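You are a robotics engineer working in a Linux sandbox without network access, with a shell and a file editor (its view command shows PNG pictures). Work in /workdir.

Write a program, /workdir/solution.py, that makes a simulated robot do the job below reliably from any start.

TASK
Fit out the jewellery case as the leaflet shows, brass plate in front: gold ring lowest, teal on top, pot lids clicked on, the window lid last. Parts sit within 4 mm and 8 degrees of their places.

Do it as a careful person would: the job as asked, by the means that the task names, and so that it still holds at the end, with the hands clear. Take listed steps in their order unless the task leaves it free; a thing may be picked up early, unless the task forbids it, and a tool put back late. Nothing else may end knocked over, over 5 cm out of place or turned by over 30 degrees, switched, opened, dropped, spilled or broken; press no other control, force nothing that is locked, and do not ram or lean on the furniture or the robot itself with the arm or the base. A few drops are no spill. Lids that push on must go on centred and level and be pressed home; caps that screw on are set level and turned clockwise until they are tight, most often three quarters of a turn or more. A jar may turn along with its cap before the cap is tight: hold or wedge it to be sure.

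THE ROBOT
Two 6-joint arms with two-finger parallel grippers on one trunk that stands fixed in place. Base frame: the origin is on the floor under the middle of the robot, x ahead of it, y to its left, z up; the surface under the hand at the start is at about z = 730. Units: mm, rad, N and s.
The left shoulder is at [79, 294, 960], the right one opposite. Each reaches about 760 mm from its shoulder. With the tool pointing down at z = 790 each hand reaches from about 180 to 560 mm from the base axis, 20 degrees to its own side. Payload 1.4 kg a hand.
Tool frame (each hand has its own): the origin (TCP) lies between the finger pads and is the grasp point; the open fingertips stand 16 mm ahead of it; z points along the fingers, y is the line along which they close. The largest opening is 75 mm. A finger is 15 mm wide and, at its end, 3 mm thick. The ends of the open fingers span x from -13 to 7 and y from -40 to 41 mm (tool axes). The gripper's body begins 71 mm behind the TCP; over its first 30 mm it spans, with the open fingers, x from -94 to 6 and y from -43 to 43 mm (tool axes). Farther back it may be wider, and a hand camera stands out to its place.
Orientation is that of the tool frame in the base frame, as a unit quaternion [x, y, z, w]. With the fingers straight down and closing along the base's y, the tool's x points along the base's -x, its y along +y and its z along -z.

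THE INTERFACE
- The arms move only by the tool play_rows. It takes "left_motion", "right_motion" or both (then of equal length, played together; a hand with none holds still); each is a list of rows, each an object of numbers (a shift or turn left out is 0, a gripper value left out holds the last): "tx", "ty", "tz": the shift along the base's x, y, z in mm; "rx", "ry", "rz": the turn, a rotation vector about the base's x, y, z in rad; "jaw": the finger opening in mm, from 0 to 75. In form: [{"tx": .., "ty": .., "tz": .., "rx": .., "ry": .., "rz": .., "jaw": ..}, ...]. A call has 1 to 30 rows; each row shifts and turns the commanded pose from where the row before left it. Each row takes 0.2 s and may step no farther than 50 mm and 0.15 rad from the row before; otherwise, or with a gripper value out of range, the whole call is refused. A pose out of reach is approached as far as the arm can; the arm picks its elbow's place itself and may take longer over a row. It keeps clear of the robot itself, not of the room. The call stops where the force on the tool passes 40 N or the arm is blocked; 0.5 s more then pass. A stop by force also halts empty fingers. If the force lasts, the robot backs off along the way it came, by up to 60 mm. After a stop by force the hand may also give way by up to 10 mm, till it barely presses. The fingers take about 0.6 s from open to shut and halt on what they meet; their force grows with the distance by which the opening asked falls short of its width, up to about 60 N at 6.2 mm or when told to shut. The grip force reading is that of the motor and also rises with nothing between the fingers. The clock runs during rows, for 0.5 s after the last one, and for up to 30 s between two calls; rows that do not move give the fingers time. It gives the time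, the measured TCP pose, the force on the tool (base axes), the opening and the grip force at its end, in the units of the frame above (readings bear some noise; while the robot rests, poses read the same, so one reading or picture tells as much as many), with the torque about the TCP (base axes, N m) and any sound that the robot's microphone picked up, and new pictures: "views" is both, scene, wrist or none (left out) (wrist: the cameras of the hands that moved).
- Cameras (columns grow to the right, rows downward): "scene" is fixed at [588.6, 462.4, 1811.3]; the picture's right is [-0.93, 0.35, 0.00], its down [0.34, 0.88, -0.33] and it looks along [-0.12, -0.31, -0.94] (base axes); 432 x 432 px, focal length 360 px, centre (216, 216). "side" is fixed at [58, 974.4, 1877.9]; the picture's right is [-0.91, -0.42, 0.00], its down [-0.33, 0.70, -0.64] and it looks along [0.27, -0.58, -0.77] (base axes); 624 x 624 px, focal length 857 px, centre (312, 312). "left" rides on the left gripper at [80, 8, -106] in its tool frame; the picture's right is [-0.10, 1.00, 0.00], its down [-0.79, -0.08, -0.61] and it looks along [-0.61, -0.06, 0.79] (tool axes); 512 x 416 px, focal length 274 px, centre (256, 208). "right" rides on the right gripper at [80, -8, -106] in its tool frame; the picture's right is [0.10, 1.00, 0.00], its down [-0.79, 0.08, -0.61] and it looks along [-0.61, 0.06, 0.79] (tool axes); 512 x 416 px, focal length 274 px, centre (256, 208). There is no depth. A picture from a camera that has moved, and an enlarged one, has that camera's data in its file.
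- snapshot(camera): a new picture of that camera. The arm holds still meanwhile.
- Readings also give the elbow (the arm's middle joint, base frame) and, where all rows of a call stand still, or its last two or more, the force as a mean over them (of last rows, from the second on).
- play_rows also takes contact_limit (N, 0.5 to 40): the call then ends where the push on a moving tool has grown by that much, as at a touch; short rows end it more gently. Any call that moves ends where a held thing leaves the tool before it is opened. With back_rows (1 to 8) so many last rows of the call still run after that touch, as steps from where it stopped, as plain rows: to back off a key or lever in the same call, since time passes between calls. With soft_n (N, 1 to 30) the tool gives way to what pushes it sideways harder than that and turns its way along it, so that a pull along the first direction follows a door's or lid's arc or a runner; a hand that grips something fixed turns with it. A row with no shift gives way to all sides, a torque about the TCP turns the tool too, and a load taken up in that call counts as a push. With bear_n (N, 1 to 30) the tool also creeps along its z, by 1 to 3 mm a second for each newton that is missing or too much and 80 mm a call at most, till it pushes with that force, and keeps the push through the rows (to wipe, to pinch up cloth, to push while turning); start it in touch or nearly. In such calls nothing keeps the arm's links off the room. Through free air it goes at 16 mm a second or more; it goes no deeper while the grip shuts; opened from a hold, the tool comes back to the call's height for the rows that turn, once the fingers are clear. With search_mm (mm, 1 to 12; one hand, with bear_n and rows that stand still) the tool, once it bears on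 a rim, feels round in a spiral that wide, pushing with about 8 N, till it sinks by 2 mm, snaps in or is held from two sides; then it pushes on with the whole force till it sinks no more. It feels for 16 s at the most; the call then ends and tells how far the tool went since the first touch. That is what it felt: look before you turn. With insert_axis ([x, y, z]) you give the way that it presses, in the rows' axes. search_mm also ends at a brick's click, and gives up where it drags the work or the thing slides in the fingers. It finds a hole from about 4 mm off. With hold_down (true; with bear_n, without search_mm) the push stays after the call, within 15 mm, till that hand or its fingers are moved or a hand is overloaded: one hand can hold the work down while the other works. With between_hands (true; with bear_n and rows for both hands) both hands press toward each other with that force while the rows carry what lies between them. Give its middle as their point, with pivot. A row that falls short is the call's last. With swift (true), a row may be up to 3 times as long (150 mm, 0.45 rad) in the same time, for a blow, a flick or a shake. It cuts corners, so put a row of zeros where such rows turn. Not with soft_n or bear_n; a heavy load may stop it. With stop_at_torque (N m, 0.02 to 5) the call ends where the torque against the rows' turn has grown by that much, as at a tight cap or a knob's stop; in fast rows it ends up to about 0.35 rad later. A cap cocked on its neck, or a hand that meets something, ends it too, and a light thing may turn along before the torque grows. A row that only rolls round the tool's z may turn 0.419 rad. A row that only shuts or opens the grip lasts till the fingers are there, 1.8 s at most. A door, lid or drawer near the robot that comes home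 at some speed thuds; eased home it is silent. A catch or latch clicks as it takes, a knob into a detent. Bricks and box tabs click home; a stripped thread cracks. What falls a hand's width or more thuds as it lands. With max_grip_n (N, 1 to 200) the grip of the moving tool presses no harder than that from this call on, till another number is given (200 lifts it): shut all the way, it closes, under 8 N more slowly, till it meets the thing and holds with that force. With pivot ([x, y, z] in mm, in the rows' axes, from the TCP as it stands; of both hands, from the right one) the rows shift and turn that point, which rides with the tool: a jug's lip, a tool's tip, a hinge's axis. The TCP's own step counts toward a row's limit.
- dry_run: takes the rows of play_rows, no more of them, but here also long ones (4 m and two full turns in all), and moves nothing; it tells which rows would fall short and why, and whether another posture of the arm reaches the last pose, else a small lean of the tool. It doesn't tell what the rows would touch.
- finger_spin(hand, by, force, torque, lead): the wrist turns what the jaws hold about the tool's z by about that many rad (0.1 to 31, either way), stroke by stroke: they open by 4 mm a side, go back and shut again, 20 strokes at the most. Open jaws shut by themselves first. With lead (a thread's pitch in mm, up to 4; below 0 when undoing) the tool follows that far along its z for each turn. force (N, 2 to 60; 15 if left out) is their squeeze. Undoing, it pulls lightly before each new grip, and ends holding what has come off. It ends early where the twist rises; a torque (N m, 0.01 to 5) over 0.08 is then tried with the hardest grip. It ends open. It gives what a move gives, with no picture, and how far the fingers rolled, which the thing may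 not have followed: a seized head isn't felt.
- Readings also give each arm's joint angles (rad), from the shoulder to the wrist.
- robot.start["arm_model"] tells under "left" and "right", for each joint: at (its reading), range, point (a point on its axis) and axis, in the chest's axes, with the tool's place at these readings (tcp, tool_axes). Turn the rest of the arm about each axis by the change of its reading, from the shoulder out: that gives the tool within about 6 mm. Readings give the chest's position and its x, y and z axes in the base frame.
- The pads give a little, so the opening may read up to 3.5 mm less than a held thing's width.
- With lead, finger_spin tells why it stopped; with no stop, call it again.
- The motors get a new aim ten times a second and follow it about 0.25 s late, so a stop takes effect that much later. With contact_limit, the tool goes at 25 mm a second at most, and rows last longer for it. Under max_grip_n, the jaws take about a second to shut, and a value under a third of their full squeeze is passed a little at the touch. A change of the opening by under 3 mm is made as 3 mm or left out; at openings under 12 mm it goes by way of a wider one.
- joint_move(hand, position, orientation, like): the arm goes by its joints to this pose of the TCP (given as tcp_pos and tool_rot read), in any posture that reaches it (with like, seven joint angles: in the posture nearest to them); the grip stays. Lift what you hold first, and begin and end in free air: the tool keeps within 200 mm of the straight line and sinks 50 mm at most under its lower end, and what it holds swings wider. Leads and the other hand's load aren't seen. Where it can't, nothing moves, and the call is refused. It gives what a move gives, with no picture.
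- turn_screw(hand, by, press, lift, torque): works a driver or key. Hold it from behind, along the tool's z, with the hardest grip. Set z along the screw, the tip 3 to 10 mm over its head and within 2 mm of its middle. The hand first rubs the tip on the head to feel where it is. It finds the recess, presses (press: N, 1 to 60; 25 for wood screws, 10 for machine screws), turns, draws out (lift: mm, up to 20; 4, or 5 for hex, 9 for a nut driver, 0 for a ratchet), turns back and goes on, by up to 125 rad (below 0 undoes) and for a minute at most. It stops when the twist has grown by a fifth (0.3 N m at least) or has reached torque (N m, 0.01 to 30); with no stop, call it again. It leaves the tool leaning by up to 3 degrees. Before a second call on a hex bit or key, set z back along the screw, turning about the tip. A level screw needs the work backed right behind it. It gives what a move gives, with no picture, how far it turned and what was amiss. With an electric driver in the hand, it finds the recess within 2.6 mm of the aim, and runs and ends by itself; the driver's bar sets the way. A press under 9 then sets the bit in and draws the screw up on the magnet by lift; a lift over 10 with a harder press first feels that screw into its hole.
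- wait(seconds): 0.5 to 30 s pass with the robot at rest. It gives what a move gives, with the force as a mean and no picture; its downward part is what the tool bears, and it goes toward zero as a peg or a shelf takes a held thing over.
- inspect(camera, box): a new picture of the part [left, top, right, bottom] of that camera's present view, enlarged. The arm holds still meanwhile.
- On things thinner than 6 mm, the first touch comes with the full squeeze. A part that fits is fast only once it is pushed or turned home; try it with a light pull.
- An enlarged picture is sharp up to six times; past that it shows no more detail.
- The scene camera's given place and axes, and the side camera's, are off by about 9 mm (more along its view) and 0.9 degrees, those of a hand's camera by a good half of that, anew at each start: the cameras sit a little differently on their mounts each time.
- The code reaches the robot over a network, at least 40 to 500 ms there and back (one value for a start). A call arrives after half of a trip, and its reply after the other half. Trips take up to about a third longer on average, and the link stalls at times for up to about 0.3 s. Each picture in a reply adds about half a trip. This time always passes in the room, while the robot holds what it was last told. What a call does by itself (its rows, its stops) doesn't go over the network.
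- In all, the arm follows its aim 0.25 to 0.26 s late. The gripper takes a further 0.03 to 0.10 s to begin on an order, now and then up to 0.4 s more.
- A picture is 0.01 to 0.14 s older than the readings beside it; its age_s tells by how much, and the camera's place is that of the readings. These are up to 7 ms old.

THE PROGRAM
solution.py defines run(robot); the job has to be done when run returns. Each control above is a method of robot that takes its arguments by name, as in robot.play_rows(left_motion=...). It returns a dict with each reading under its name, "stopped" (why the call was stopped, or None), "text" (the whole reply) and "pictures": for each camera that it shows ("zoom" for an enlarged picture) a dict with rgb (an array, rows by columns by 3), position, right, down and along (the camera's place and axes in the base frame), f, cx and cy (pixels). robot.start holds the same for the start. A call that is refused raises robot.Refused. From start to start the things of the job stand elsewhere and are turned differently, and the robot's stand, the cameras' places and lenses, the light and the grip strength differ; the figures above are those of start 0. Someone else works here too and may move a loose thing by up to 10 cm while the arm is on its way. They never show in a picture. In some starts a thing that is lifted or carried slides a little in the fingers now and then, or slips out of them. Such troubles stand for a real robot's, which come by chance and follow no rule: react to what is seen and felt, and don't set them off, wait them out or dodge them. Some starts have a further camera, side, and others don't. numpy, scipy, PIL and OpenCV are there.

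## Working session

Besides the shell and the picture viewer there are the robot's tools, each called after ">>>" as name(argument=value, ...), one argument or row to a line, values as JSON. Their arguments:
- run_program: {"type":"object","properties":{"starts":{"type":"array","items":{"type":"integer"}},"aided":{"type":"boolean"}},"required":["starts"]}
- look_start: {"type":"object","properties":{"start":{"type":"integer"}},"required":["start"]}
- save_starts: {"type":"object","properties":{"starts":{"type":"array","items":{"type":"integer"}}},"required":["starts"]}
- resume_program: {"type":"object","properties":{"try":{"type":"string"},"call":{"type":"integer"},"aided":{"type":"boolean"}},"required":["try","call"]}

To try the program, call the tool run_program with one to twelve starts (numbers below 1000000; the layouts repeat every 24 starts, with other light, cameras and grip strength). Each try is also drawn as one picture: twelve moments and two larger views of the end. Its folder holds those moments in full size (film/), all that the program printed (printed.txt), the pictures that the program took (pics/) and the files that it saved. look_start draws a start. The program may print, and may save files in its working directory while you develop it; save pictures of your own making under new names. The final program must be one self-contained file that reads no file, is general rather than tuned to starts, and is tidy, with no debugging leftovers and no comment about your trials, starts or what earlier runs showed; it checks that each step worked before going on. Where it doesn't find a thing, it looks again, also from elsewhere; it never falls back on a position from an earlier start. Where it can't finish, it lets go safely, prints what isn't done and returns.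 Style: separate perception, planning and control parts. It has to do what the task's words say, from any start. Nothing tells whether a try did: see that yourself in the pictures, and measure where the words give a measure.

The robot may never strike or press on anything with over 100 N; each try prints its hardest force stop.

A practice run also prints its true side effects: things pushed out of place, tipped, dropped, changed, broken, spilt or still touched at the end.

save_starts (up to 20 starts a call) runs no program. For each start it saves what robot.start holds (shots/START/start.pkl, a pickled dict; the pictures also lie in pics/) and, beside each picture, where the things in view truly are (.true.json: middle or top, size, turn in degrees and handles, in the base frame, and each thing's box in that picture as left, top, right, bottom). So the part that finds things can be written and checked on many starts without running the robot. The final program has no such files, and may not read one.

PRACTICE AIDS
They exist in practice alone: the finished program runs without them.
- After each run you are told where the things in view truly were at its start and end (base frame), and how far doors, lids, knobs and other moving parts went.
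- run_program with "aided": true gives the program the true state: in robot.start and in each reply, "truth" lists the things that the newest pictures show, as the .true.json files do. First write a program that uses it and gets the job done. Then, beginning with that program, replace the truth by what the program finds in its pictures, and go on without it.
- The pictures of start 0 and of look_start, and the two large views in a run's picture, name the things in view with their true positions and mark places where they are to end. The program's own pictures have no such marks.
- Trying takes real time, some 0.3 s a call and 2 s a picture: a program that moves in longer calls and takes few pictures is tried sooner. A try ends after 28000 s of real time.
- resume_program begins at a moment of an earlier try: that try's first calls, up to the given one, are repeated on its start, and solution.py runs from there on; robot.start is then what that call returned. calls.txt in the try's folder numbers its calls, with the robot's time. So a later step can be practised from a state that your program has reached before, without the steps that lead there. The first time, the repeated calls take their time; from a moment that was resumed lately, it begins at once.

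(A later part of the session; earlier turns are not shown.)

```bash
cd /workdir && sed -n 270,386p src/70_job.py; grep -n "def brings_pot" -B14 -A16 solution.py
```

```text
                keep('hover ' + part.name, [hand.view()], self.scene.bodies()) #dev
            else:
                keep('gone ' + part.name, [hand.view()], self.scene.bodies()) #dev
                self.search(hand, part)
                self.tell_round_side(part)
                continue
            # The two arms never quite agree on a place, so each new plan may be off by a little more.
            step = difference(part.pose, before)
            if norm(step[:3]) < 5 + 5 * count and norm(step[3:]) < 0.07 + 0.02 * count:
                return move
        raise Trouble(f'the {part.name} does not stay in one place')

    def pick(self, part, move):
        """Come down on a part, grip it and lift it."""
        hand, width = move.hand, move.grasp.width
        tool = part.pose @ move.start @ move.grasp.pose
        rise = apply(part.pose, part.shape.hull)[:, 2].max() + 4 - apply(tool, Gripper.TIP * Z)[2]
        part.failures.append((hand.side, tool))
        hand.set_jaw(move.opening)
        over = hover_over(tool)
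        across = straight(hand.pose, over) if norm((over - hand.pose)[:2, 3]) > 12 else [hand.pose]
        hand.go(across + straight(across[-1], shift(Z * rise) @ tool), speed=14)
        if part.inside:
            self.scene.move_case(self.sure_case([hand.view()], [part.body], part, 6))
        else:
            view = hand.view() if part.kind.radius > 50 else hand.closeup(apply(tool, 10 * Z))
            found = self.spot(view, part, 4, 0.05, FAINT)
            keep('pick ' + part.name, [view], [part.body]) #dev
            if not found:
                self.spot(view, part, 18)
                raise Trouble(f'the {part.name} is not under the hand')
        tool = part.pose @ move.start @ move.grasp.pose
        leeway = np.clip((move.opening - width) / 8, 0.6, 1.3)
        tolerance = [leeway, leeway, 1.5, 0.015, 0.015, 0.015]
        hand.trim(shift(Z * rise) @ tool, Gripper.TIP * Z, tolerance)
        if hand.sink(tool, Gripper.TIP * Z, tolerance, min(6, rise / 2.4)) > 4.2:
            raise Trouble(f'the fingers did not get down beside the {part.name}')
        hand.set_jaw(0, max_grip_n=part.kind.squeeze)
        log('  gap', hand.gap, 'of', width, hand.reply[hand.side + '_gripper_force']) #dev
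        if not width - 4.8 < hand.gap < width + 2.5:
            raise Trouble(f'the fingers did not close on the {part.name}')
        hand.grasp, hand.load, part.inside, part.racked = move.grasp, part, False, False
        part.failures.pop()
        hand.rise()

    def let_go(self, hand, opening, pose):
        """Open the fingers on a part that will come to rest at a pose, and draw the hand up."""
        part, hand.grasp, hand.load = hand.load, None, None
        part.pose, part.inside = pose, self.scene.within_case(pose)
        with contextlib.suppress(Blocked):
            hand.relax()
        hand.set_jaw(opening)
        hand.rise()

    def carry(self, part, move, aside):
        """Bring a held part over the end of its move; if it has slid on the way, the move is planned anew."""
        hand = move.hand
        for _ in range(4):
            release = move.release if move.halt else destination(self.scene, part) @ move.release
            self.travel(hand, hover_over(release @ hand.grasp.pose, hand.cargo), look=True)
            if not hand.holding:
                raise Trouble(f'the {part.name} has left the fingers')
            part.pose = hand.pose @ inverse(hand.grasp.pose)
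            if part.kind.watched and not move.halt and not self.helper:
                self.call_helper(hand, part)
            slid = self.watch_load(hand, [hand.view()], part, 8) if move.halt else self.watch(hand, part, 8)
            if slid < (4 if part.kind.radius < 50 else 8):
                break
            move = plan_move(self.hands, self.scene, part, hand, aside) or move
            log(' replan', part.name, describe(move, part, self.scene)) #dev
        return move

    def put_down(self, part, move):
        """Set a held part down at a halt."""
        hand = move.hand
        tool = move.release @ hand.grasp.pose
        hand.go(straight(hand.pose, shift(Z * 12) @ tool), speed=14)
        hand.sink(shift(-12 * Z) @ tool, np.zeros(3), [1.5, 1.5, 1, 0.02, 0.02, 0.03])
        pose = hand.pose @ inverse(hand.grasp.pose)
        self.let_go(hand, move.parting, pose if tilt_of(pose) > 0.7 else standing(*pose[:2, 3], lowest(part.shape, pose), yaw_of(pose)))

    def pose_over(self, part, release, height, aim=(0, 0)):
        """The pose at a height over a part's release pose, shifted by an aim along and across its place."""
        goal = nearest_twin(part.kind, destination(self.scene, part) @ release, part.pose)
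        return shift((self.scene.case @ part.place)[:3, :3] @ np.r_[aim, height]) @ goal

    def line_up(self, hand, part, pose):
        """Bring a held part to a pose close by."""
        tool = pose @ hand.grasp.pose
        log('  line up', hand.miss(tool, hand.foot) * [1, 1, 1, 1e3, 1e3, 1e3]) #dev
        if norm(hand.miss(tool, hand.foot)[:3]) > 4:
            hand.go(straight(hand.pose, tool), speed=8, free=False)
        hand.trim(tool, hand.foot, part.kind.tolerance, 3)

    def thread(self, hand, part, release, gate, aim):
        """Line a held part up finely and swing it into a narrow gate; tells whether it seems to be in."""
        for _ in range(5):
            pose, weights = entry(hand, part.kind, self.pose_over(part, release, gate.height, aim), gate)
            if hand.poise(pose @ hand.grasp.pose, hand.foot, weights, part.kind.tolerance, HEADROOM + gate.dip):
                break
            self.watch(hand, part)
        depth = np.clip(gate.height - gate.dip, 1.5, 4)
        short = hand.swing(hand.foot, pose[2, 3] - depth)
        log('  swung %.1f of %.1f' % (depth - short, depth), weights @ hand.miss(pose @ hand.grasp.pose, hand.foot), hand.force[2]) #dev
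        return short < depth + 0.5

    def ease_off(self, hand, lid):
        """Raise a held lid a little from its pot, and watch whether that comes along."""
        lid.bond = bond_with_pot(lid)
        hand.swing(hand.foot, apply(hand.pose, hand.foot)[2] + 4.8, -1)
        self.watch(hand, lid)

    def set_back(self, hand, lid):
        """Lower a held lid until the pot that has come along with it stands again."""
        lifted = (lid.pose @ lid.bond - lid.onto[0].pose)[2, 3]
        hand.swing(hand.foot, apply(hand.pose, hand.foot)[2] - lifted - 0.5)
        lid.stuck = True
1194-        poses = [pose @ turn(Z * yaw) for pose in poses for yaw in span(0.02 * reach * (not kind.round), 2.5 * step / kind.radius)]
1195-        for fit in settle(views, part.shape, poses, grid(span(reach, step), span(reach, step), heights), step, prior, others):
1196-            scores = [appraise(view, part, fit, others, GLARE) for view in views]
1197-            results.append((np.mean(scores) + start, max(scores), fit))
1198-    return max(results, key=lambda item: item[0])[1:]
1199-
1200-
1201-def bond_with_pot(lid):
1202-    """Where a lid's pot would hang, in the lid's frame, if the plug held in its mouth."""
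1203-    bond = inverse(lid.pose) @ lid.onto[0].pose
1204-    aside = apply(bond, 32 * Z) * [1, 1, 0]
1205-    return shift(aside * (1 / max(norm(aside), 1) - 1)) @ bond
1206-
1207-
1208:def brings_pot(views, lid, scene):
1209-    """Whether the pot that a lid has touched now hangs on it rather than stands in the case."""
1210-    pot, hanging = lid.onto[0], lid.pose @ lid.bond
1211-    lift = (hanging - pot.pose)[2, 3]
1212-    if lift < 3:
1213-        return False
1214-    prior = belief([0.7, 0.7, 0.6, 0.02, 0.02, 0.1] if lift < 12 else [1.5, 1.5, 2, 0.05, 0.05, 0.1])
1215-    fits = [refine(views, pot.shape, pose, prior, scene.bodies(but=pot), reaches=(6, 4, 3)) for pose in (pot.pose, hanging)]
1216-    stands, hangs = (fit.support * fit.count / (fit.count + 15) for fit in fits)
1217-    return stands < 0.45 and hangs > max(stands + 0.1, 0.35)
1218-
1219-
1220-def fit_load(views, part, tool, guess, others, slide):
1221-    """The fit of a held part that may have slid by some mm between the pads, and its score."""
1222-    poses = [turn(tool[:3, 1] * angle, tool[:3, 3]) @ guess for angle in span(slide / 35, 2.0 / part.kind.radius)]
1223-    prior = belief([2.5, 0.5, 2.5, 0.015, 0.06, 0.02], tool)
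1224-    fits = [refine(views, part.shape, guess, prior, others, reaches=(6, 4, 3, 2.5))]
```

>>> run_program(
  starts=[192,193,194,197,199,203,206,209,212,213],
  aided=false,
)

```text
start 192: the program crashed; ended at 687 s after 326 calls; force stops 0; side effects: none; picture: runs/045_start192/film.png
truly, at the start (base frame, mm): walnut jewellery case middle [538.0, 170.0, 764.0], turned -89.0 degrees; long divider middle [425.0, 448.0, 758.0], turned -89.0 degrees; short divider middle [385.0, 448.0, 758.0], turned -89.0 degrees; short divider middle [345.0, 447.0, 758.0], turned -89.0 degrees; pink ring roll middle [424.0, -281.0, 754.0], turned 137.0 degrees; pink ring roll middle [612.0, -25.0, 754.0], turned 148.0 degrees; pink ring roll middle [592.0, -152.0, 754.0], turned -84.0 degrees; blue watch pillow middle [335.0, -99.0, 754.0], turned -171.0 degrees; black ring post middle [336.0, 305.0, 758.0], turned -35.0 degrees; gold band ring middle [388.0, 142.0, 740.0], turned 149.0 degrees; silver band ring middle [381.0, 67.0, 740.0], turned -89.0 degrees; teal band ring middle [392.0, 198.0, 740.0], turned 89.0 degrees; white earring pot middle [499.0, -106.0, 752.0], turned -89.0 degrees; red earring pot middle [513.0, -180.0, 752.0], turned 179.0 degrees; green earring pot middle [498.0, -21.0, 752.0], turned -89.0 degrees; window lid middle [560.0, 451.0, 755.0], turned -89.0 degrees
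truly, at the end (base frame, mm): walnut jewellery case middle [538.0, 170.0, 764.0], turned -89.0 degrees; long divider middle [540.0, 170.0, 759.0], turned -89.0 degrees; short divider middle [540.0, 132.0, 759.0], turned -179.0 degrees; short divider middle [539.0, 208.0, 759.0], turned -179.0 degrees; pink ring roll middle [351.0, 263.0, 754.0], turned 149.0 degrees; pink ring roll middle [612.0, -25.0, 754.0], turned 148.0 degrees; pink ring roll middle [592.0, -152.0, 754.0], turned -84.0 degrees; blue watch pillow middle [580.0, 94.0, 760.0], turned 91.0 degrees; black ring post middle [579.0, 170.0, 764.0], turned -64.0 degrees; gold band ring middle [388.0, 142.0, 740.0], turned 149.0 degrees; silver band ring middle [381.0, 67.0, 740.0], turned -89.0 degrees; teal band ring middle [392.0, 198.0, 740.0], turned 89.0 degrees; white earring pot middle [499.0, -106.0, 752.0], turned -89.0 degrees; red earring pot middle [513.0, -180.0, 752.0], turned 179.0 degrees; green earring pot middle [498.0, -21.0, 752.0], turned -89.0 degrees; window lid middle [560.0, 451.0, 755.0], turned -89.0 degrees
Traceback (most recent call last):
  File "solution.py", line 2602, in run
    job.do()
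    ~~~~~~^^
  File "solution.py", line 2578, in do
    self.fit_in(part)
    ~~~~~~~~~~~^^^^^^
  File "solution.py", line 2555, in fit_in
    self.move_part(part)
    ~~~~~~~~~~~~~~^^^^^^
  File "solution.py", line 2468, in move_part
    move = self.approach(part, aside)
  File "solution.py", line 2216, in approach
    move = plan_move(self.hands, self.scene, part, aside=aside)
  File "solution.py", line 1617, in plan_move
    pick, starts, openings = tables(pick_variants(part), pick_openings, lowest(part.shape, part.pose))
                                    ~~~~~~~~~~~~~^^^^^^
  File "solution.py", line 1460, in pick_variants
    for angle in (8, 14) + (20, 26) * (part.inside and part.kind is PILLOW) for sign in (1, -1)]
                           ~~~~~~~~~^~~~~~~~~~~~~~~~~~~~~~~~~~~~~~~~~~~~~~~
TypeError: can't multiply sequence by non-int of type 'numpy.bool'

start 193: the program crashed; ended at 679 s after 346 calls; force stops 0; side effects: none; picture: runs/045_start193/film.png
truly, at the start (base frame, mm): walnut jewellery case middle [544.0, 30.0, 764.0], turned -90.0 degrees; long divider middle [435.0, 310.0, 758.0], turned -90.0 degrees; short divider middle [395.0, 310.0, 758.0], turned -90.0 degrees; short divider middle [355.0, 310.0, 758.0], turned -90.0 degrees; pink ring roll middle [609.0, -271.0, 754.0], turned 162.0 degrees; pink ring roll middle [609.0, -130.0, 754.0], turned -107.0 degrees; pink ring roll middle [693.0, -338.0, 751.0], turned 89.0 degrees; blue watch pillow middle [535.0, -424.0, 754.0], turned -108.0 degrees; black ring post middle [332.0, 129.0, 758.0], turned -153.0 degrees; gold band ring middle [372.0, 10.0, 740.0], turned -92.0 degrees; silver band ring middle [374.0, -87.0, 740.0], turned 35.0 degrees; teal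 band ring middle [388.0, 59.0, 740.0], turned 100.0 degrees; white earring pot middle [500.0, -245.0, 752.0], turned -90.0 degrees; red earring pot middle [500.0, -330.0, 752.0], turned -90.0 degrees; green earring pot middle [500.0, -160.0, 752.0], turned -90.0 degrees; window lid middle [570.0, 310.0, 755.0], turned -90.0 degrees
truly, at the end (base frame, mm): walnut jewellery case middle [544.0, 30.0, 764.0], turned -90.0 degrees; long divider middle [545.0, 30.0, 759.0], turned 90.0 degrees; short divider middle [545.0, -9.0, 759.0], turned 180.0 degrees; short divider middle [545.0, 68.0, 759.0], turned -180.0 degrees; pink ring roll middle [359.0, 128.0, 754.0], turned 89.0 degrees; pink ring roll middle [609.0, -130.0, 754.0], turned -107.0 degrees; pink ring roll middle [693.0, -338.0, 751.0], turned 89.0 degrees; blue watch pillow middle [583.0, -47.0, 760.0], turned 90.0 degrees; black ring post middle [584.0, 30.0, 764.0], turned 176.0 degrees; gold band ring middle [372.0, 10.0, 740.0], turned -92.0 degrees; silver band ring middle [374.0, -87.0, 740.0], turned 35.0 degrees; teal band ring middle [388.0, 59.0, 740.0], turned 100.0 degrees; white earring pot middle [500.0, -245.0, 752.0], turned -90.0 degrees; red earring pot middle [500.0, -330.0, 752.0], turned -90.0 degrees; green earring pot middle [500.0, -160.0, 752.0], turned -90.0 degrees; window lid middle [570.0, 310.0, 755.0], turned -90.0 degrees
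Traceback (most recent call last):
  File "solution.py", line 2602, in run
    job.do()
    ~~~~~~^^
  File "solution.py", line 2578, in do
    self.fit_in(part)
    ~~~~~~~~~~~^^^^^^
  File "solution.py", line 2555, in fit_in
    self.move_part(part)
    ~~~~~~~~~~~~~~^^^^^^
  File "solution.py", line 2468, in move_part
    move = self.approach(part, aside)
  File "solution.py", line 2216, in approach
    move = plan_move(self.hands, self.scene, part, aside=aside)
  File "solution.py", line 1617, in plan_move
    pick, starts, openings = tables(pick_variants(part), pick_openings, lowest(part.shape, part.pose))
                                    ~~~~~~~~~~~~~^^^^^^
  File "solution.py", line 1460, in pick_variants
    for angle in (8, 14) + (20, 26) * (part.inside and part.kind is PILLOW) for sign in (1, -1)]
                           ~~~~~~~~~^~~~~~~~~~~~~~~~~~~~~~~~~~~~~~~~~~~~~~~
TypeError: can't multiply sequence by non-int of type 'numpy.bool'

start 194: the program crashed; ended at 1147 s after 594 calls; force stops 0; side effects: none; picture: runs/045_start194/film.png
truly, at the start (base frame, mm): walnut jewellery case middle [545.0, 220.0, 764.0], turned -90.0 degrees; long divider middle [436.0, 500.0, 758.0], turned -90.0 degrees; short divider middle [396.0, 500.0, 758.0], turned -90.0 degrees; short divider middle [356.0, 500.0, 758.0], turned -90.0 degrees; pink ring roll middle [333.0, -4.0, 754.0], turned -100.0 degrees; pink ring roll middle [568.0, -24.0, 754.0], turned 33.0 degrees; pink ring roll middle [316.0, -108.0, 753.0], turned 49.0 degrees; blue watch pillow middle [656.0, -55.0, 754.0], turned 56.0 degrees; black ring post middle [337.0, 347.0, 758.0], turned 86.0 degrees; gold band ring middle [386.0, 180.0, 740.0], turned -90.0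 degrees; silver band ring middle [386.0, 120.0, 740.0], turned -90.0 degrees; teal band ring middle [386.0, 240.0, 740.0], turned -90.0 degrees; white earring pot middle [501.0, -55.0, 752.0], turned -90.0 degrees; red earring pot middle [501.0, -140.0, 752.0], turned -90.0 degrees; green earring pot middle [482.0, 27.0, 752.0], turned 84.0 degrees; window lid middle [571.0, 500.0, 755.0], turned -90.0 degrees
truly, at the end (base frame, mm): walnut jewellery case middle [542.0, 220.0, 764.0], turned -89.0 degrees; long divider middle [543.0, 220.0, 759.0], turned -89.0 degrees; short divider middle [543.0, 182.0, 759.0], turned -179.0 degrees; short divider middle [543.0, 258.0, 759.0], turned -179.0 degrees; pink ring roll middle [581.0, 276.0, 760.0], turned -89.0 degrees; pink ring roll middle [362.0, 319.0, 754.0], turned 91.0 degrees; pink ring roll middle [581.0, 316.0, 760.0], turned 91.0 degrees; blue watch pillow middle [656.0, -55.0, 754.0], turned 56.0 degrees; black ring post middle [583.0, 220.0, 764.0], turned 153.0 degrees; gold band ring middle [386.0, 180.0, 740.0], turned -90.0 degrees; silver band ring middle [386.0, 120.0, 740.0], turned -90.0 degrees; teal band ring middle [386.0, 240.0, 740.0], turned -90.0 degrees; white earring pot middle [501.0, -55.0, 752.0], turned -90.0 degrees; red earring pot middle [501.0, -140.0, 752.0], turned -90.0 degrees; green earring pot middle [482.0, 27.0, 752.0], turned 84.0 degrees; window lid middle [571.0, 500.0, 755.0], turned -90.0 degrees
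Traceback (most recent call last):
  File "solution.py", line 2602, in run
    job.do()
    ~~~~~~^^
  File "solution.py", line 2578, in do
    self.fit_in(part)
    ~~~~~~~~~~~^^^^^^
  File "solution.py", line 2555, in fit_in
    self.move_part(part)
    ~~~~~~~~~~~~~~^^^^^^
  File "solution.py", line 2468, in move_part
    move = self.approach(part, aside)
  File "solution.py", line 2216, in approach
    move = plan_move(self.hands, self.scene, part, aside=aside)
  File "solution.py", line 1617, in plan_move
    pick, starts, openings = tables(pick_variants(part), pick_openings, lowest(part.shape, part.pose))
                                    ~~~~~~~~~~~~~^^^^^^
  File "solution.py", line 1460, in pick_variants
    for angle in (8, 14) + (20, 26) * (part.inside and part.kind is PILLOW) for sign in (1, -1)]
                           ~~~~~~~~~^~~~~~~~~~~~~~~~~~~~~~~~~~~~~~~~~~~~~~~
TypeError: can't multiply sequence by non-int of type 'numpy.bool'

start 197: the program crashed; ended at 721 s after 361 calls; force stops 0; side effects: none; picture: runs/045_start197/film.png
truly, at the start (base frame, mm): walnut jewellery case middle [594.0, 130.0, 764.0], turned -90.0 degrees; long divider middle [485.0, 410.0, 758.0], turned -90.0 degrees; short divider middle [445.0, 410.0, 758.0], turned -90.0 degrees; short divider middle [405.0, 410.0, 758.0], turned -90.0 degrees; pink ring roll middle [763.0, -172.0, 748.0], turned -175.0 degrees; pink ring roll middle [436.0, -313.0, 754.0], turned -80.0 degrees; pink ring roll middle [670.0, -205.0, 754.0], turned -8.0 degrees; blue watch pillow middle [704.0, -330.0, 753.0], turned 124.0 degrees; black ring post middle [376.0, 159.0, 758.0], turned -2.0 degrees; gold band ring middle [435.0, 90.0, 740.0], turned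 -90.0 degrees; silver band ring middle [435.0, 30.0, 740.0], turned -90.0 degrees; teal band ring middle [452.0, 169.0, 740.0], turned -122.0 degrees; white earring pot middle [550.0, -145.0, 752.0], turned -90.0 degrees; red earring pot middle [552.0, -211.0, 752.0], turned -71.0 degrees; green earring pot middle [558.0, -73.0, 752.0], turned -162.0 degrees; window lid middle [620.0, 410.0, 755.0], turned -90.0 degrees
truly, at the end (base frame, mm): walnut jewellery case middle [594.0, 130.0, 764.0], turned -90.0 degrees; long divider middle [595.0, 130.0, 759.0], turned 90.0 degrees; short divider middle [596.0, 92.0, 759.0], turned 180.0 degrees; short divider middle [596.0, 168.0, 759.0], turned 180.0 degrees; pink ring roll middle [763.0, -172.0, 748.0], turned -175.0 degrees; pink ring roll middle [412.0, 140.0, 754.0], turned -59.0 degrees; pink ring roll middle [670.0, -205.0, 754.0], turned -8.0 degrees; blue watch pillow middle [704.0, -330.0, 753.0], turned 124.0 degrees; black ring post middle [634.0, 129.0, 764.0], turned 6.0 degrees; gold band ring middle [435.0, 90.0, 740.0], turned -90.0 degrees; silver band ring middle [435.0, 30.0, 740.0], turned -90.0 degrees; teal band ring middle [452.0, 169.0, 740.0], turned -122.0 degrees; white earring pot middle [550.0, -145.0, 752.0], turned -90.0 degrees; red earring pot middle [552.0, -211.0, 752.0], turned -71.0 degrees; green earring pot middle [558.0, -73.0, 752.0], turned -162.0 degrees; window lid middle [620.0, 410.0, 755.0], turned -90.0 degrees
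Traceback (most recent call last):
  File "solution.py", line 2602, in run
    job.do()
    ~~~~~~^^
  File "solution.py", line 2578, in do
    self.fit_in(part)
    ~~~~~~~~~~~^^^^^^
  File "solution.py", line 2555, in fit_in
    self.move_part(part)
    ~~~~~~~~~~~~~~^^^^^^
  File "solution.py", line 2468, in move_part
    move = self.approach(part, aside)
  File "solution.py", line 2216, in approach
    move = plan_move(self.hands, self.scene, part, aside=aside)
  File "solution.py", line 1617, in plan_move
    pick, starts, openings = tables(pick_variants(part), pick_openings, lowest(part.shape, part.pose))
                                    ~~~~~~~~~~~~~^^^^^^
  File "solution.py", line 1460, in pick_variants
    for angle in (8, 14) + (20, 26) * (part.inside and part.kind is PILLOW) for sign in (1, -1)]
                           ~~~~~~~~~^~~~~~~~~~~~~~~~~~~~~~~~~~~~~~~~~~~~~~~
TypeError: can't multiply sequence by non-int of type 'numpy.bool'

start 199: the program crashed; ended at 763 s after 378 calls; force stops 0; side effects: none; picture: runs/045_start199/film.png
truly, at the start (base frame, mm): walnut jewellery case middle [438.0, 168.0, 764.0], turned -91.0 degrees; long divider middle [334.0, 449.0, 758.0], turned -91.0 degrees; short divider middle [294.0, 450.0, 758.0], turned -91.0 degrees; short divider middle [254.0, 451.0, 758.0], turned -91.0 degrees; pink ring roll middle [479.0, -115.0, 754.0], turned 179.0 degrees; pink ring roll middle [518.0, -94.0, 754.0], turned -4.0 degrees; pink ring roll middle [311.0, -278.0, 754.0], turned 86.0 degrees; blue watch pillow middle [539.0, -258.0, 754.0], turned -15.0 degrees; black ring post middle [238.0, 267.0, 758.0], turned -155.0 degrees; gold band ring middle [260.0, 138.0, 740.0], turned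 4.0 degrees; silver band ring middle [277.0, 70.0, 740.0], turned -91.0 degrees; teal band ring middle [279.0, 190.0, 740.0], turned -91.0 degrees; white earring pot middle [390.0, -107.0, 752.0], turned -91.0 degrees; red earring pot middle [379.0, -176.0, 752.0], turned 55.0 degrees; green earring pot middle [382.0, -1.0, 752.0], turned -119.0 degrees; window lid middle [469.0, 447.0, 755.0], turned -91.0 degrees
truly, at the end (base frame, mm): walnut jewellery case middle [438.0, 168.0, 764.0], turned -91.0 degrees; long divider middle [439.0, 168.0, 759.0], turned 89.0 degrees; short divider middle [438.0, 130.0, 759.0], turned 179.0 degrees; short divider middle [439.0, 206.0, 759.0], turned 179.0 degrees; pink ring roll middle [479.0, -115.0, 754.0], turned 179.0 degrees; pink ring roll middle [518.0, -94.0, 754.0], turned -4.0 degrees; pink ring roll middle [464.0, -14.0, 754.0], turned 61.0 degrees; blue watch pillow middle [539.0, -258.0, 754.0], turned -15.0 degrees; black ring post middle [478.0, 167.0, 764.0], turned -107.0 degrees; gold band ring middle [260.0, 138.0, 740.0], turned 4.0 degrees; silver band ring middle [277.0, 70.0, 740.0], turned -91.0 degrees; teal band ring middle [279.0, 190.0, 740.0], turned -91.0 degrees; white earring pot middle [390.0, -107.0, 752.0], turned -91.0 degrees; red earring pot middle [379.0, -176.0, 752.0], turned 55.0 degrees; green earring pot middle [382.0, -1.0, 752.0], turned -119.0 degrees; window lid middle [469.0, 447.0, 755.0], turned -91.0 degrees
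Traceback (most recent call last):
  File "solution.py", line 2602, in run
    job.do()
    ~~~~~~^^
  File "solution.py", line 2578, in do
    self.fit_in(part)
    ~~~~~~~~~~~^^^^^^
  File "solution.py", line 2555, in fit_in
    self.move_part(part)
    ~~~~~~~~~~~~~~^^^^^^
  File "solution.py", line 2468, in move_part
    move = self.approach(part, aside)
  File "solution.py", line 2216, in approach
    move = plan_move(self.hands, self.scene, part, aside=aside)
  File "solution.py", line 1617, in plan_move
    pick, starts, openings = tables(pick_variants(part), pick_openings, lowest(part.shape, part.pose))
                                    ~~~~~~~~~~~~~^^^^^^
  File "solution.py", line 1460, in pick_variants
    for angle in (8, 14) + (20, 26) * (part.inside and part.kind is PILLOW) for sign in (1, -1)]
                           ~~~~~~~~~^~~~~~~~~~~~~~~~~~~~~~~~~~~~~~~~~~~~~~~
TypeError: can't multiply sequence by non-int of type 'numpy.bool'

start 203: the program crashed; ended at 852 s after 455 calls; force stops 0; side effects: none; picture: runs/045_start203/film.png
truly, at the start (base frame, mm): walnut jewellery case middle [435.0, 227.0, 764.0], turned -90.0 degrees; long divider middle [326.0, 507.0, 758.0], turned -90.0 degrees; short divider middle [286.0, 507.0, 758.0], turned -90.0 degrees; short divider middle [246.0, 507.0, 758.0], turned -90.0 degrees; pink ring roll middle [475.0, 6.0, 754.0], turned 13.0 degrees; pink ring roll middle [300.0, -202.0, 754.0], turned -121.0 degrees; pink ring roll middle [535.0, -86.0, 754.0], turned -82.0 degrees; blue watch pillow middle [574.0, -154.0, 752.0], turned -99.0 degrees; black ring post middle [282.0, 335.0, 758.0], turned 108.0 degrees; gold band ring middle [276.0, 187.0, 740.0], turned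 -90.0 degrees; silver band ring middle [277.0, 127.0, 740.0], turned -90.0 degrees; teal band ring middle [276.0, 247.0, 740.0], turned -90.0 degrees; white earring pot middle [399.0, -31.0, 752.0], turned -122.0 degrees; red earring pot middle [380.0, -144.0, 752.0], turned -67.0 degrees; green earring pot middle [382.0, 49.0, 752.0], turned 116.0 degrees; window lid middle [461.0, 507.0, 755.0], turned -90.0 degrees
truly, at the end (base frame, mm): walnut jewellery case middle [436.0, 227.0, 764.0], turned -90.0 degrees; long divider middle [436.0, 227.0, 759.0], turned 90.0 degrees; short divider middle [437.0, 189.0, 759.0], turned -180.0 degrees; short divider middle [437.0, 265.0, 759.0], turned -180.0 degrees; pink ring roll middle [475.0, 283.0, 760.0], turned 91.0 degrees; pink ring roll middle [474.0, 326.0, 760.0], turned -90.0 degrees; pink ring roll middle [479.0, 15.0, 754.0], turned -89.0 degrees; blue watch pillow middle [575.0, -154.0, 752.0], turned -99.0 degrees; black ring post middle [476.0, 227.0, 764.0], turned 108.0 degrees; gold band ring middle [277.0, 187.0, 740.0], turned -90.0 degrees; silver band ring middle [277.0, 127.0, 740.0], turned -90.0 degrees; teal band ring middle [276.0, 247.0, 740.0], turned -90.0 degrees; white earring pot middle [399.0, -31.0, 752.0], turned -122.0 degrees; red earring pot middle [380.0, -144.0, 752.0], turned -67.0 degrees; green earring pot middle [382.0, 49.0, 752.0], turned 116.0 degrees; window lid middle [461.0, 507.0, 755.0], turned -90.0 degrees
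Traceback (most recent call last):
  File "solution.py", line 2602, in run
    job.do()
    ~~~~~~^^
  File "solution.py", line 2578, in do
    self.fit_in(part)
    ~~~~~~~~~~~^^^^^^
  File "solution.py", line 2555, in fit_in
    self.move_part(part)
    ~~~~~~~~~~~~~~^^^^^^
  File "solution.py", line 2468, in move_part
    move = self.approach(part, aside)
  File "solution.py", line 2216, in approach
    move = plan_move(self.hands, self.scene, part, aside=aside)
  File "solution.py", line 1617, in plan_move
    pick, starts, openings = tables(pick_variants(part), pick_openings, lowest(part.shape, part.pose))
                                    ~~~~~~~~~~~~~^^^^^^
  File "solution.py", line 1460, in pick_variants
    for angle in (8, 14) + (20, 26) * (part.inside and part.kind is PILLOW) for sign in (1, -1)]
                           ~~~~~~~~~^~~~~~~~~~~~~~~~~~~~~~~~~~~~~~~~~~~~~~~
TypeError: can't multiply sequence by non-int of type 'numpy.bool'

start 206: the program crashed; ended at 529 s after 226 calls; force stops 0; side effects: none; picture: runs/045_start206/film.png
truly, at the start (base frame, mm): walnut jewellery case middle [494.0, 130.0, 764.0], turned -90.0 degrees; long divider middle [385.0, 410.0, 758.0], turned -90.0 degrees; short divider middle [345.0, 410.0, 758.0], turned -90.0 degrees; short divider middle [305.0, 410.0, 758.0], turned -90.0 degrees; pink ring roll middle [671.0, -145.0, 748.0], turned 31.0 degrees; pink ring roll middle [549.0, -86.0, 754.0], turned 89.0 degrees; pink ring roll middle [309.0, -312.0, 754.0], turned -72.0 degrees; blue watch pillow middle [565.0, -307.0, 754.0], turned -178.0 degrees; black ring post middle [316.0, 278.0, 758.0], turned 104.0 degrees; gold band ring middle [335.0, 90.0, 740.0], turned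 -90.0 degrees; silver band ring middle [351.0, 23.0, 740.0], turned 161.0 degrees; teal band ring middle [335.0, 150.0, 740.0], turned -90.0 degrees; white earring pot middle [450.0, -145.0, 752.0], turned -90.0 degrees; red earring pot middle [450.0, -230.0, 752.0], turned -90.0 degrees; green earring pot middle [450.0, -60.0, 752.0], turned -90.0 degrees; window lid middle [520.0, 410.0, 755.0], turned -90.0 degrees
truly, at the end (base frame, mm): walnut jewellery case middle [494.0, 130.0, 764.0], turned -90.0 degrees; long divider middle [495.0, 130.0, 759.0], turned 90.0 degrees; short divider middle [495.0, 91.0, 759.0], turned 180.0 degrees; short divider middle [496.0, 167.0, 759.0], turned 180.0 degrees; pink ring roll middle [671.0, -145.0, 748.0], turned 31.0 degrees; pink ring roll middle [549.0, -86.0, 754.0], turned 89.0 degrees; pink ring roll middle [310.0, -98.0, 754.0], turned 1.0 degrees; blue watch pillow middle [565.0, -307.0, 754.0], turned -178.0 degrees; black ring post middle [316.0, 278.0, 758.0], turned 104.0 degrees; gold band ring middle [335.0, 90.0, 740.0], turned -90.0 degrees; silver band ring middle [351.0, 23.0, 740.0], turned 161.0 degrees; teal band ring middle [335.0, 150.0, 740.0], turned -90.0 degrees; white earring pot middle [450.0, -145.0, 752.0], turned -90.0 degrees; red earring pot middle [450.0, -230.0, 752.0], turned -90.0 degrees; green earring pot middle [450.0, -60.0, 752.0], turned -90.0 degrees; window lid middle [520.0, 410.0, 755.0], turned -90.0 degrees
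Traceback (most recent call last):
  File "solution.py", line 2602, in run
    job.do()
    ~~~~~~^^
  File "solution.py", line 2578, in do
    self.fit_in(part)
    ~~~~~~~~~~~^^^^^^
  File "solution.py", line 2555, in fit_in
    self.move_part(part)
    ~~~~~~~~~~~~~~^^^^^^
  File "solution.py", line 2468, in move_part
    move = self.approach(part, aside)
  File "solution.py", line 2216, in approach
    move = plan_move(self.hands, self.scene, part, aside=aside)
  File "solution.py", line 1617, in plan_move
    pick, starts, openings = tables(pick_variants(part), pick_openings, lowest(part.shape, part.pose))
                                    ~~~~~~~~~~~~~^^^^^^
  File "solution.py", line 1460, in pick_variants
    for angle in (8, 14) + (20, 26) * (part.inside and part.kind is PILLOW) for sign in (1, -1)]
                           ~~~~~~~~~^~~~~~~~~~~~~~~~~~~~~~~~~~~~~~~~~~~~~~~
TypeError: can't multiply sequence by non-int of type 'numpy.bool'

start 209: the program crashed; ended at 663 s after 340 calls; force stops 0; side effects: none; picture: runs/045_start209/film.png
truly, at the start (base frame, mm): walnut jewellery case middle [594.0, 88.0, 764.0], turned -92.0 degrees; long divider middle [493.0, 371.0, 758.0], turned -92.0 degrees; short divider middle [453.0, 372.0, 758.0], turned -92.0 degrees; short divider middle [413.0, 374.0, 758.0], turned -92.0 degrees; pink ring roll middle [376.0, -235.0, 754.0], turned 0.0 degrees; pink ring roll middle [623.0, -172.0, 754.0], turned -1.0 degrees; pink ring roll middle [658.0, -331.0, 754.0], turned -102.0 degrees; blue watch pillow middle [723.0, -175.0, 752.0], turned -96.0 degrees; black ring post middle [381.0, 194.0, 758.0], turned 155.0 degrees; gold band ring middle [434.0, 53.0, 740.0], turned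 -92.0 degrees; silver band ring middle [432.0, -7.0, 740.0], turned -92.0 degrees; teal band ring middle [435.0, 113.0, 740.0], turned -92.0 degrees; white earring pot middle [559.0, -178.0, 752.0], turned -54.0 degrees; red earring pot middle [539.0, -270.0, 752.0], turned -92.0 degrees; green earring pot middle [544.0, -100.0, 752.0], turned -92.0 degrees; window lid middle [628.0, 367.0, 755.0], turned -92.0 degrees
truly, at the end (base frame, mm): walnut jewellery case middle [594.0, 88.0, 764.0], turned -92.0 degrees; long divider middle [595.0, 88.0, 759.0], turned -92.0 degrees; short divider middle [594.0, 50.0, 759.0], turned 178.0 degrees; short divider middle [596.0, 126.0, 759.0], turned 178.0 degrees; pink ring roll middle [636.0, 185.0, 760.0], turned 88.0 degrees; pink ring roll middle [414.0, 192.0, 754.0], turned 61.0 degrees; pink ring roll middle [658.0, -331.0, 754.0], turned -102.0 degrees; blue watch pillow middle [723.0, -175.0, 752.0], turned -96.0 degrees; black ring post middle [634.0, 87.0, 764.0], turned 137.0 degrees; gold band ring middle [434.0, 53.0, 740.0], turned -92.0 degrees; silver band ring middle [432.0, -7.0, 740.0], turned -92.0 degrees; teal band ring middle [435.0, 113.0, 740.0], turned -92.0 degrees; white earring pot middle [559.0, -178.0, 752.0], turned -54.0 degrees; red earring pot middle [539.0, -270.0, 752.0], turned -92.0 degrees; green earring pot middle [544.0, -100.0, 752.0], turned -92.0 degrees; window lid middle [628.0, 367.0, 755.0], turned -92.0 degrees
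Traceback (most recent call last):
  File "solution.py", line 2602, in run
    job.do()
    ~~~~~~^^
  File "solution.py", line 2578, in do
    self.fit_in(part)
    ~~~~~~~~~~~^^^^^^
  File "solution.py", line 2555, in fit_in
    self.move_part(part)
    ~~~~~~~~~~~~~~^^^^^^
  File "solution.py", line 2468, in move_part
    move = self.approach(part, aside)
  File "solution.py", line 2216, in approach
    move = plan_move(self.hands, self.scene, part, aside=aside)
  File "solution.py", line 1617, in plan_move
    pick, starts, openings = tables(pick_variants(part), pick_openings, lowest(part.shape, part.pose))
                                    ~~~~~~~~~~~~~^^^^^^
  File "solution.py", line 1460, in pick_variants
    for angle in (8, 14) + (20, 26) * (part.inside and part.kind is PILLOW) for sign in (1, -1)]
                           ~~~~~~~~~^~~~~~~~~~~~~~~~~~~~~~~~~~~~~~~~~~~~~~~
TypeError: can't multiply sequence by non-int of type 'numpy.bool'

start 212: the program crashed; ended at 691 s after 341 calls; force stops 0; side effects: none; picture: runs/045_start212/film.png
truly, at the start (base frame, mm): walnut jewellery case middle [544.0, 180.0, 764.0], turned -90.0 degrees; long divider middle [435.0, 460.0, 758.0], turned -90.0 degrees; short divider middle [395.0, 460.0, 758.0], turned -90.0 degrees; short divider middle [355.0, 460.0, 758.0], turned -90.0 degrees; pink ring roll middle [636.0, 11.0, 754.0], turned -65.0 degrees; pink ring roll middle [694.0, -156.0, 748.0], turned -16.0 degrees; pink ring roll middle [338.0, -43.0, 754.0], turned -135.0 degrees; blue watch pillow middle [497.0, -286.0, 752.0], turned 9.0 degrees; black ring post middle [328.0, 127.0, 758.0], turned 106.0 degrees; gold band ring middle [385.0, 140.0, 740.0], turned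 -90.0 degrees; silver band ring middle [385.0, 80.0, 740.0], turned -90.0 degrees; teal band ring middle [385.0, 200.0, 740.0], turned -90.0 degrees; white earring pot middle [517.0, -104.0, 752.0], turned 41.0 degrees; red earring pot middle [501.0, -195.0, 752.0], turned 90.0 degrees; green earring pot middle [500.0, -10.0, 752.0], turned -90.0 degrees; window lid middle [570.0, 460.0, 755.0], turned -90.0 degrees
truly, at the end (base frame, mm): walnut jewellery case middle [544.0, 180.0, 764.0], turned -90.0 degrees; long divider middle [545.0, 180.0, 759.0], turned -90.0 degrees; short divider middle [545.0, 142.0, 759.0], turned -180.0 degrees; short divider middle [545.0, 218.0, 759.0], turned 180.0 degrees; pink ring roll middle [636.0, 11.0, 754.0], turned -65.0 degrees; pink ring roll middle [694.0, -156.0, 748.0], turned -16.0 degrees; pink ring roll middle [583.0, 278.0, 760.0], turned -90.0 degrees; blue watch pillow middle [362.0, 281.0, 754.0], turned 61.0 degrees; black ring post middle [585.0, 180.0, 764.0], turned 15.0 degrees; gold band ring middle [385.0, 140.0, 740.0], turned -90.0 degrees; silver band ring middle [385.0, 80.0, 740.0], turned -90.0 degrees; teal band ring middle [385.0, 200.0, 740.0], turned -90.0 degrees; white earring pot middle [517.0, -104.0, 752.0], turned 41.0 degrees; red earring pot middle [501.0, -195.0, 752.0], turned 90.0 degrees; green earring pot middle [500.0, -10.0, 752.0], turned -90.0 degrees; window lid middle [570.0, 460.0, 755.0], turned -90.0 degrees
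Traceback (most recent call last):
  File "solution.py", line 2602, in run
    job.do()
    ~~~~~~^^
  File "solution.py", line 2578, in do
    self.fit_in(part)
    ~~~~~~~~~~~^^^^^^
  File "solution.py", line 2555, in fit_in
    self.move_part(part)
    ~~~~~~~~~~~~~~^^^^^^
  File "solution.py", line 2468, in move_part
    move = self.approach(part, aside)
  File "solution.py", line 2216, in approach
    move = plan_move(self.hands, self.scene, part, aside=aside)
  File "solution.py", line 1617, in plan_move
    pick, starts, openings = tables(pick_variants(part), pick_openings, lowest(part.shape, part.pose))
                                    ~~~~~~~~~~~~~^^^^^^
  File "solution.py", line 1460, in pick_variants
    for angle in (8, 14) + (20, 26) * (part.inside and part.kind is PILLOW) for sign in (1, -1)]
                           ~~~~~~~~~^~~~~~~~~~~~~~~~~~~~~~~~~~~~~~~~~~~~~~~
TypeError: can't multiply sequence by non-int of type 'numpy.bool'

start 213: the program ran to its end; ended at 599 s after 194 calls; force stops 0; side effects: none; picture: runs/045_start213/film.png
truly, at the start (base frame, mm): walnut jewellery case middle [443.0, 109.0, 764.0], turned -90.0 degrees; long divider middle [335.0, 389.0, 758.0], turned -90.0 degrees; short divider middle [295.0, 389.0, 758.0], turned -90.0 degrees; short divider middle [255.0, 390.0, 758.0], turned -90.0 degrees; pink ring roll middle [408.0, -300.0, 754.0], turned -94.0 degrees; pink ring roll middle [595.0, -152.0, 751.0], turned 76.0 degrees; pink ring roll middle [497.0, -77.0, 754.0], turned 133.0 degrees; blue watch pillow middle [497.0, -326.0, 754.0], turned 85.0 degrees; black ring post middle [226.0, 139.0, 758.0], turned 96.0 degrees; gold band ring middle [283.0, 69.0, 740.0], turned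 -90.0 degrees; silver band ring middle [283.0, 9.0, 740.0], turned -90.0 degrees; teal band ring middle [284.0, 129.0, 740.0], turned -90.0 degrees; white earring pot middle [390.0, -159.0, 752.0], turned -170.0 degrees; red earring pot middle [397.0, -251.0, 752.0], turned -90.0 degrees; green earring pot middle [415.0, -77.0, 752.0], turned 104.0 degrees; window lid middle [470.0, 388.0, 755.0], turned -90.0 degrees
truly, at the end (base frame, mm): walnut jewellery case middle [411.0, 80.0, 764.0], turned -90.0 degrees; long divider middle [427.0, 80.0, 767.0], turned 91.0 degrees; short divider middle [295.0, 389.0, 758.0], turned -90.0 degrees; short divider middle [255.0, 390.0, 758.0], turned -90.0 degrees; pink ring roll middle [408.0, -300.0, 754.0], turned -94.0 degrees; pink ring roll middle [595.0, -152.0, 751.0], turned 76.0 degrees; pink ring roll middle [497.0, -77.0, 754.0], turned 133.0 degrees; blue watch pillow middle [497.0, -326.0, 754.0], turned 85.0 degrees; black ring post middle [226.0, 139.0, 758.0], turned 96.0 degrees; gold band ring middle [283.0, 69.0, 740.0], turned -90.0 degrees; silver band ring middle [283.0, 9.0, 740.0], turned -90.0 degrees; teal band ring middle [284.0, 129.0, 740.0], turned -90.0 degrees; white earring pot middle [390.0, -159.0, 752.0], turned -170.0 degrees; red earring pot middle [397.0, -251.0, 752.0], turned -90.0 degrees; green earring pot middle [415.0, -77.0, 752.0], turned 104.0 degrees; window lid middle [470.0, 388.0, 755.0], turned -90.0 degrees
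Trying again: the case is not where it was.
Trying again: the right arm fell short.
Trying again: the right arm fell short.
Trying again: the right arm fell short.
Trying again: the right arm fell short.
Trying again: the right arm fell short.
Trying again: the right arm fell short.
Trying again: the right arm fell short.
Trying again: the right arm fell short.
Trying again: the right arm fell short.
Trying again: the right arm fell short.
Trying again: the right arm fell short.
Stopped: the long divider could not be brought to its place (the right arm fell short).
Not done: long divider, short divider, short divider, ring post, ring roll, pillow, ring roll, ring roll, gold ring, silver ring, teal ring, green pot, red pot, white pot, green pot lid, red pot lid, white pot lid, window lid.
```

```bash
cd /workdir && grep -n "def pick_variants" -A14 src/50_plan.py; grep -n "def within_case" -A5 src/*.py; grep -nE "[\]\)] \* \(.*(is |inside|and |not |<|>)" src/*.py | grep -v "#dev"; cat runs/045_start213/calls.txt | cut -c1-170 | sed -n '60,200p'
```

```text
225:def pick_variants(part):
226-    """The part's pose, and for light blocks and racked dividers also poses into which closing fingers will ease it."""
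227-    variants = [(part.pose, 0.0)]
228-    if part.kind in (ROLL, PILLOW):
229-        centre = apply(part.pose, [0, 0, 18])
230-        variants += [(turn(Z * angle * DEG, centre) @ part.pose, 0.22 * abs(angle)) for angle in (10, -10, 20, -20) if not part.inside]
231-        if tilt_of(part.pose) < 0.5:
232-            variants += [(part.pose @ turn(X * sign * angle * DEG, 20 * Z), 0.25 * angle)
233-                         for angle in (8, 14) + (20, 26) * (part.inside and part.kind is PILLOW) for sign in (1, -1)]
234-    if part.racked:
235-        variants += [(part.pose @ turn(X * angle * DEG, 4 * Z), 0.15 * abs(angle)) for angle in (4, -4, 7, -7)]
236-    return variants
237-
238-
239-def halts(hands, scene, part):
src/12_things.py:257:    def within_case(self, pose):
src/12_things.py-258-        return (np.abs(apply(inverse(self.case), pose[:3, 3])[:2]) < (85, 120)).all()
src/12_things.py-259-
src/12_things.py-260-    def bodies(self, but=None):
src/12_things.py-261-        known = [part.body for part in self.parts if part.pose is not None and part is not but]
src/12_things.py-262-        return [Body(CASE, self.case), *known, *filter(None, [self.rack])]
60 290.2 s play_rows
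61 290.3 s snapshot
62 291.7 s play_rows
63 293.1 s play_rows
64 299.9 s play_rows
65 305.4 s play_rows
66 313.8 s play_rows
67 315.4 s play_rows
68 321.7 s play_rows
69 328.5 s play_rows
70 329.3 s joint_move
71 330.4 s play_rows
72 331.2 s joint_move
73 332.3 s play_rows
74 333.8 s play_rows
75 335.3 s play_rows
76 336.1 s joint_move
77 337.6 s play_rows
78 344.2 s play_rows
79 345.9 s play_rows
80 346.9 s joint_move
81 348.5 s play_rows
82 355.4 s play_rows
83 356.3 s joint_move
84 357.3 s play_rows
85 358.2 s joint_move
86 359.2 s play_rows
87 360.7 s play_rows
88 361.8 s play_rows
89 363.2 s play_rows
90 369.6 s play_rows
91 371.3 s play_rows
92 378.2 s play_rows
93 379.1 s joint_move
94 380.1 s play_rows
95 381.0 s joint_move
96 382.0 s play_rows
97 383.5 s play_rows
98 384.5 s play_rows
99 386.1 s play_rows
100 392.5 s play_rows
101 394.3 s play_rows
102 401.1 s play_rows
103 402.0 s joint_move
104 403.0 s play_rows
105 403.9 s joint_move
106 404.9 s play_rows
107 406.4 s play_rows
108 407.4 s play_rows
109 408.9 s play_rows
110 415.4 s play_rows
111 417.1 s play_rows
112 423.9 s play_rows
113 424.8 s joint_move
114 425.9 s play_rows
115 426.7 s joint_move
116 427.8 s play_rows
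117 429.2 s play_rows
118 430.3 s play_rows
119 431.7 s play_rows
120 438.2 s play_rows
121 439.9 s play_rows
122 446.8 s play_rows
123 447.7 s joint_move
124 448.8 s play_rows
125 449.6 s joint_move
126 450.7 s play_rows
127 452.1 s play_rows
128 453.2 s play_rows
129 454.6 s play_rows
130 461.3 s play_rows
131 463.0 s play_rows
132 469.9 s play_rows
133 470.8 s joint_move
134 471.8 s play_rows
135 472.7 s joint_move
136 473.7 s play_rows
137 475.2 s play_rows
138 476.2 s play_rows
139 477.7 s play_rows
140 484.2 s play_rows
141 485.9 s play_rows
142 492.8 s play_rows
143 493.7 s joint_move
144 494.7 s play_rows
145 495.6 s joint_move
146 496.6 s play_rows
147 498.1 s play_rows
148 499.1 s play_rows
149 500.6 s play_rows
150 507.1 s play_rows
151 508.8 s play_rows
152 515.9 s play_rows
153 516.8 s joint_move
154 517.8 s play_rows
155 518.7 s joint_move
156 519.7 s play_rows
157 521.3 s play_rows
158 522.4 s play_rows
159 523.8 s play_rows
160 530.3 s play_rows
161 532.0 s play_rows
162 538.4 s play_rows
163 539.3 s joint_move
164 540.4 s play_rows
165 541.2 s joint_move
166 542.3 s play_rows
167 543.7 s play_rows
168 544.8 s play_rows
169 546.2 s play_rows
170 553.0 s play_rows
171 554.7 s play_rows
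172 561.6 s play_rows
173 562.5 s joint_move
174 563.6 s play_rows
175 564.4 s joint_move
176 565.5 s play_rows
177 566.9 s play_rows
178 568.5 s play_rows
179 569.7 s play_rows
180 571.0 s play_rows
181 572.3 s play_rows
182 573.5 s play_rows
183 574.8 s play_rows
184 576.0 s play_rows
185 577.3 s play_rows
186 578.5 s play_rows
187 579.8 s play_rows
188 581.0 s play_rows
189 582.1 s play_rows
190 583.2 s play_rows
191 584.2 s play_rows
192 586.1 s play_rows
193 592.4 s play_rows
194 598.5 s play_rows
```

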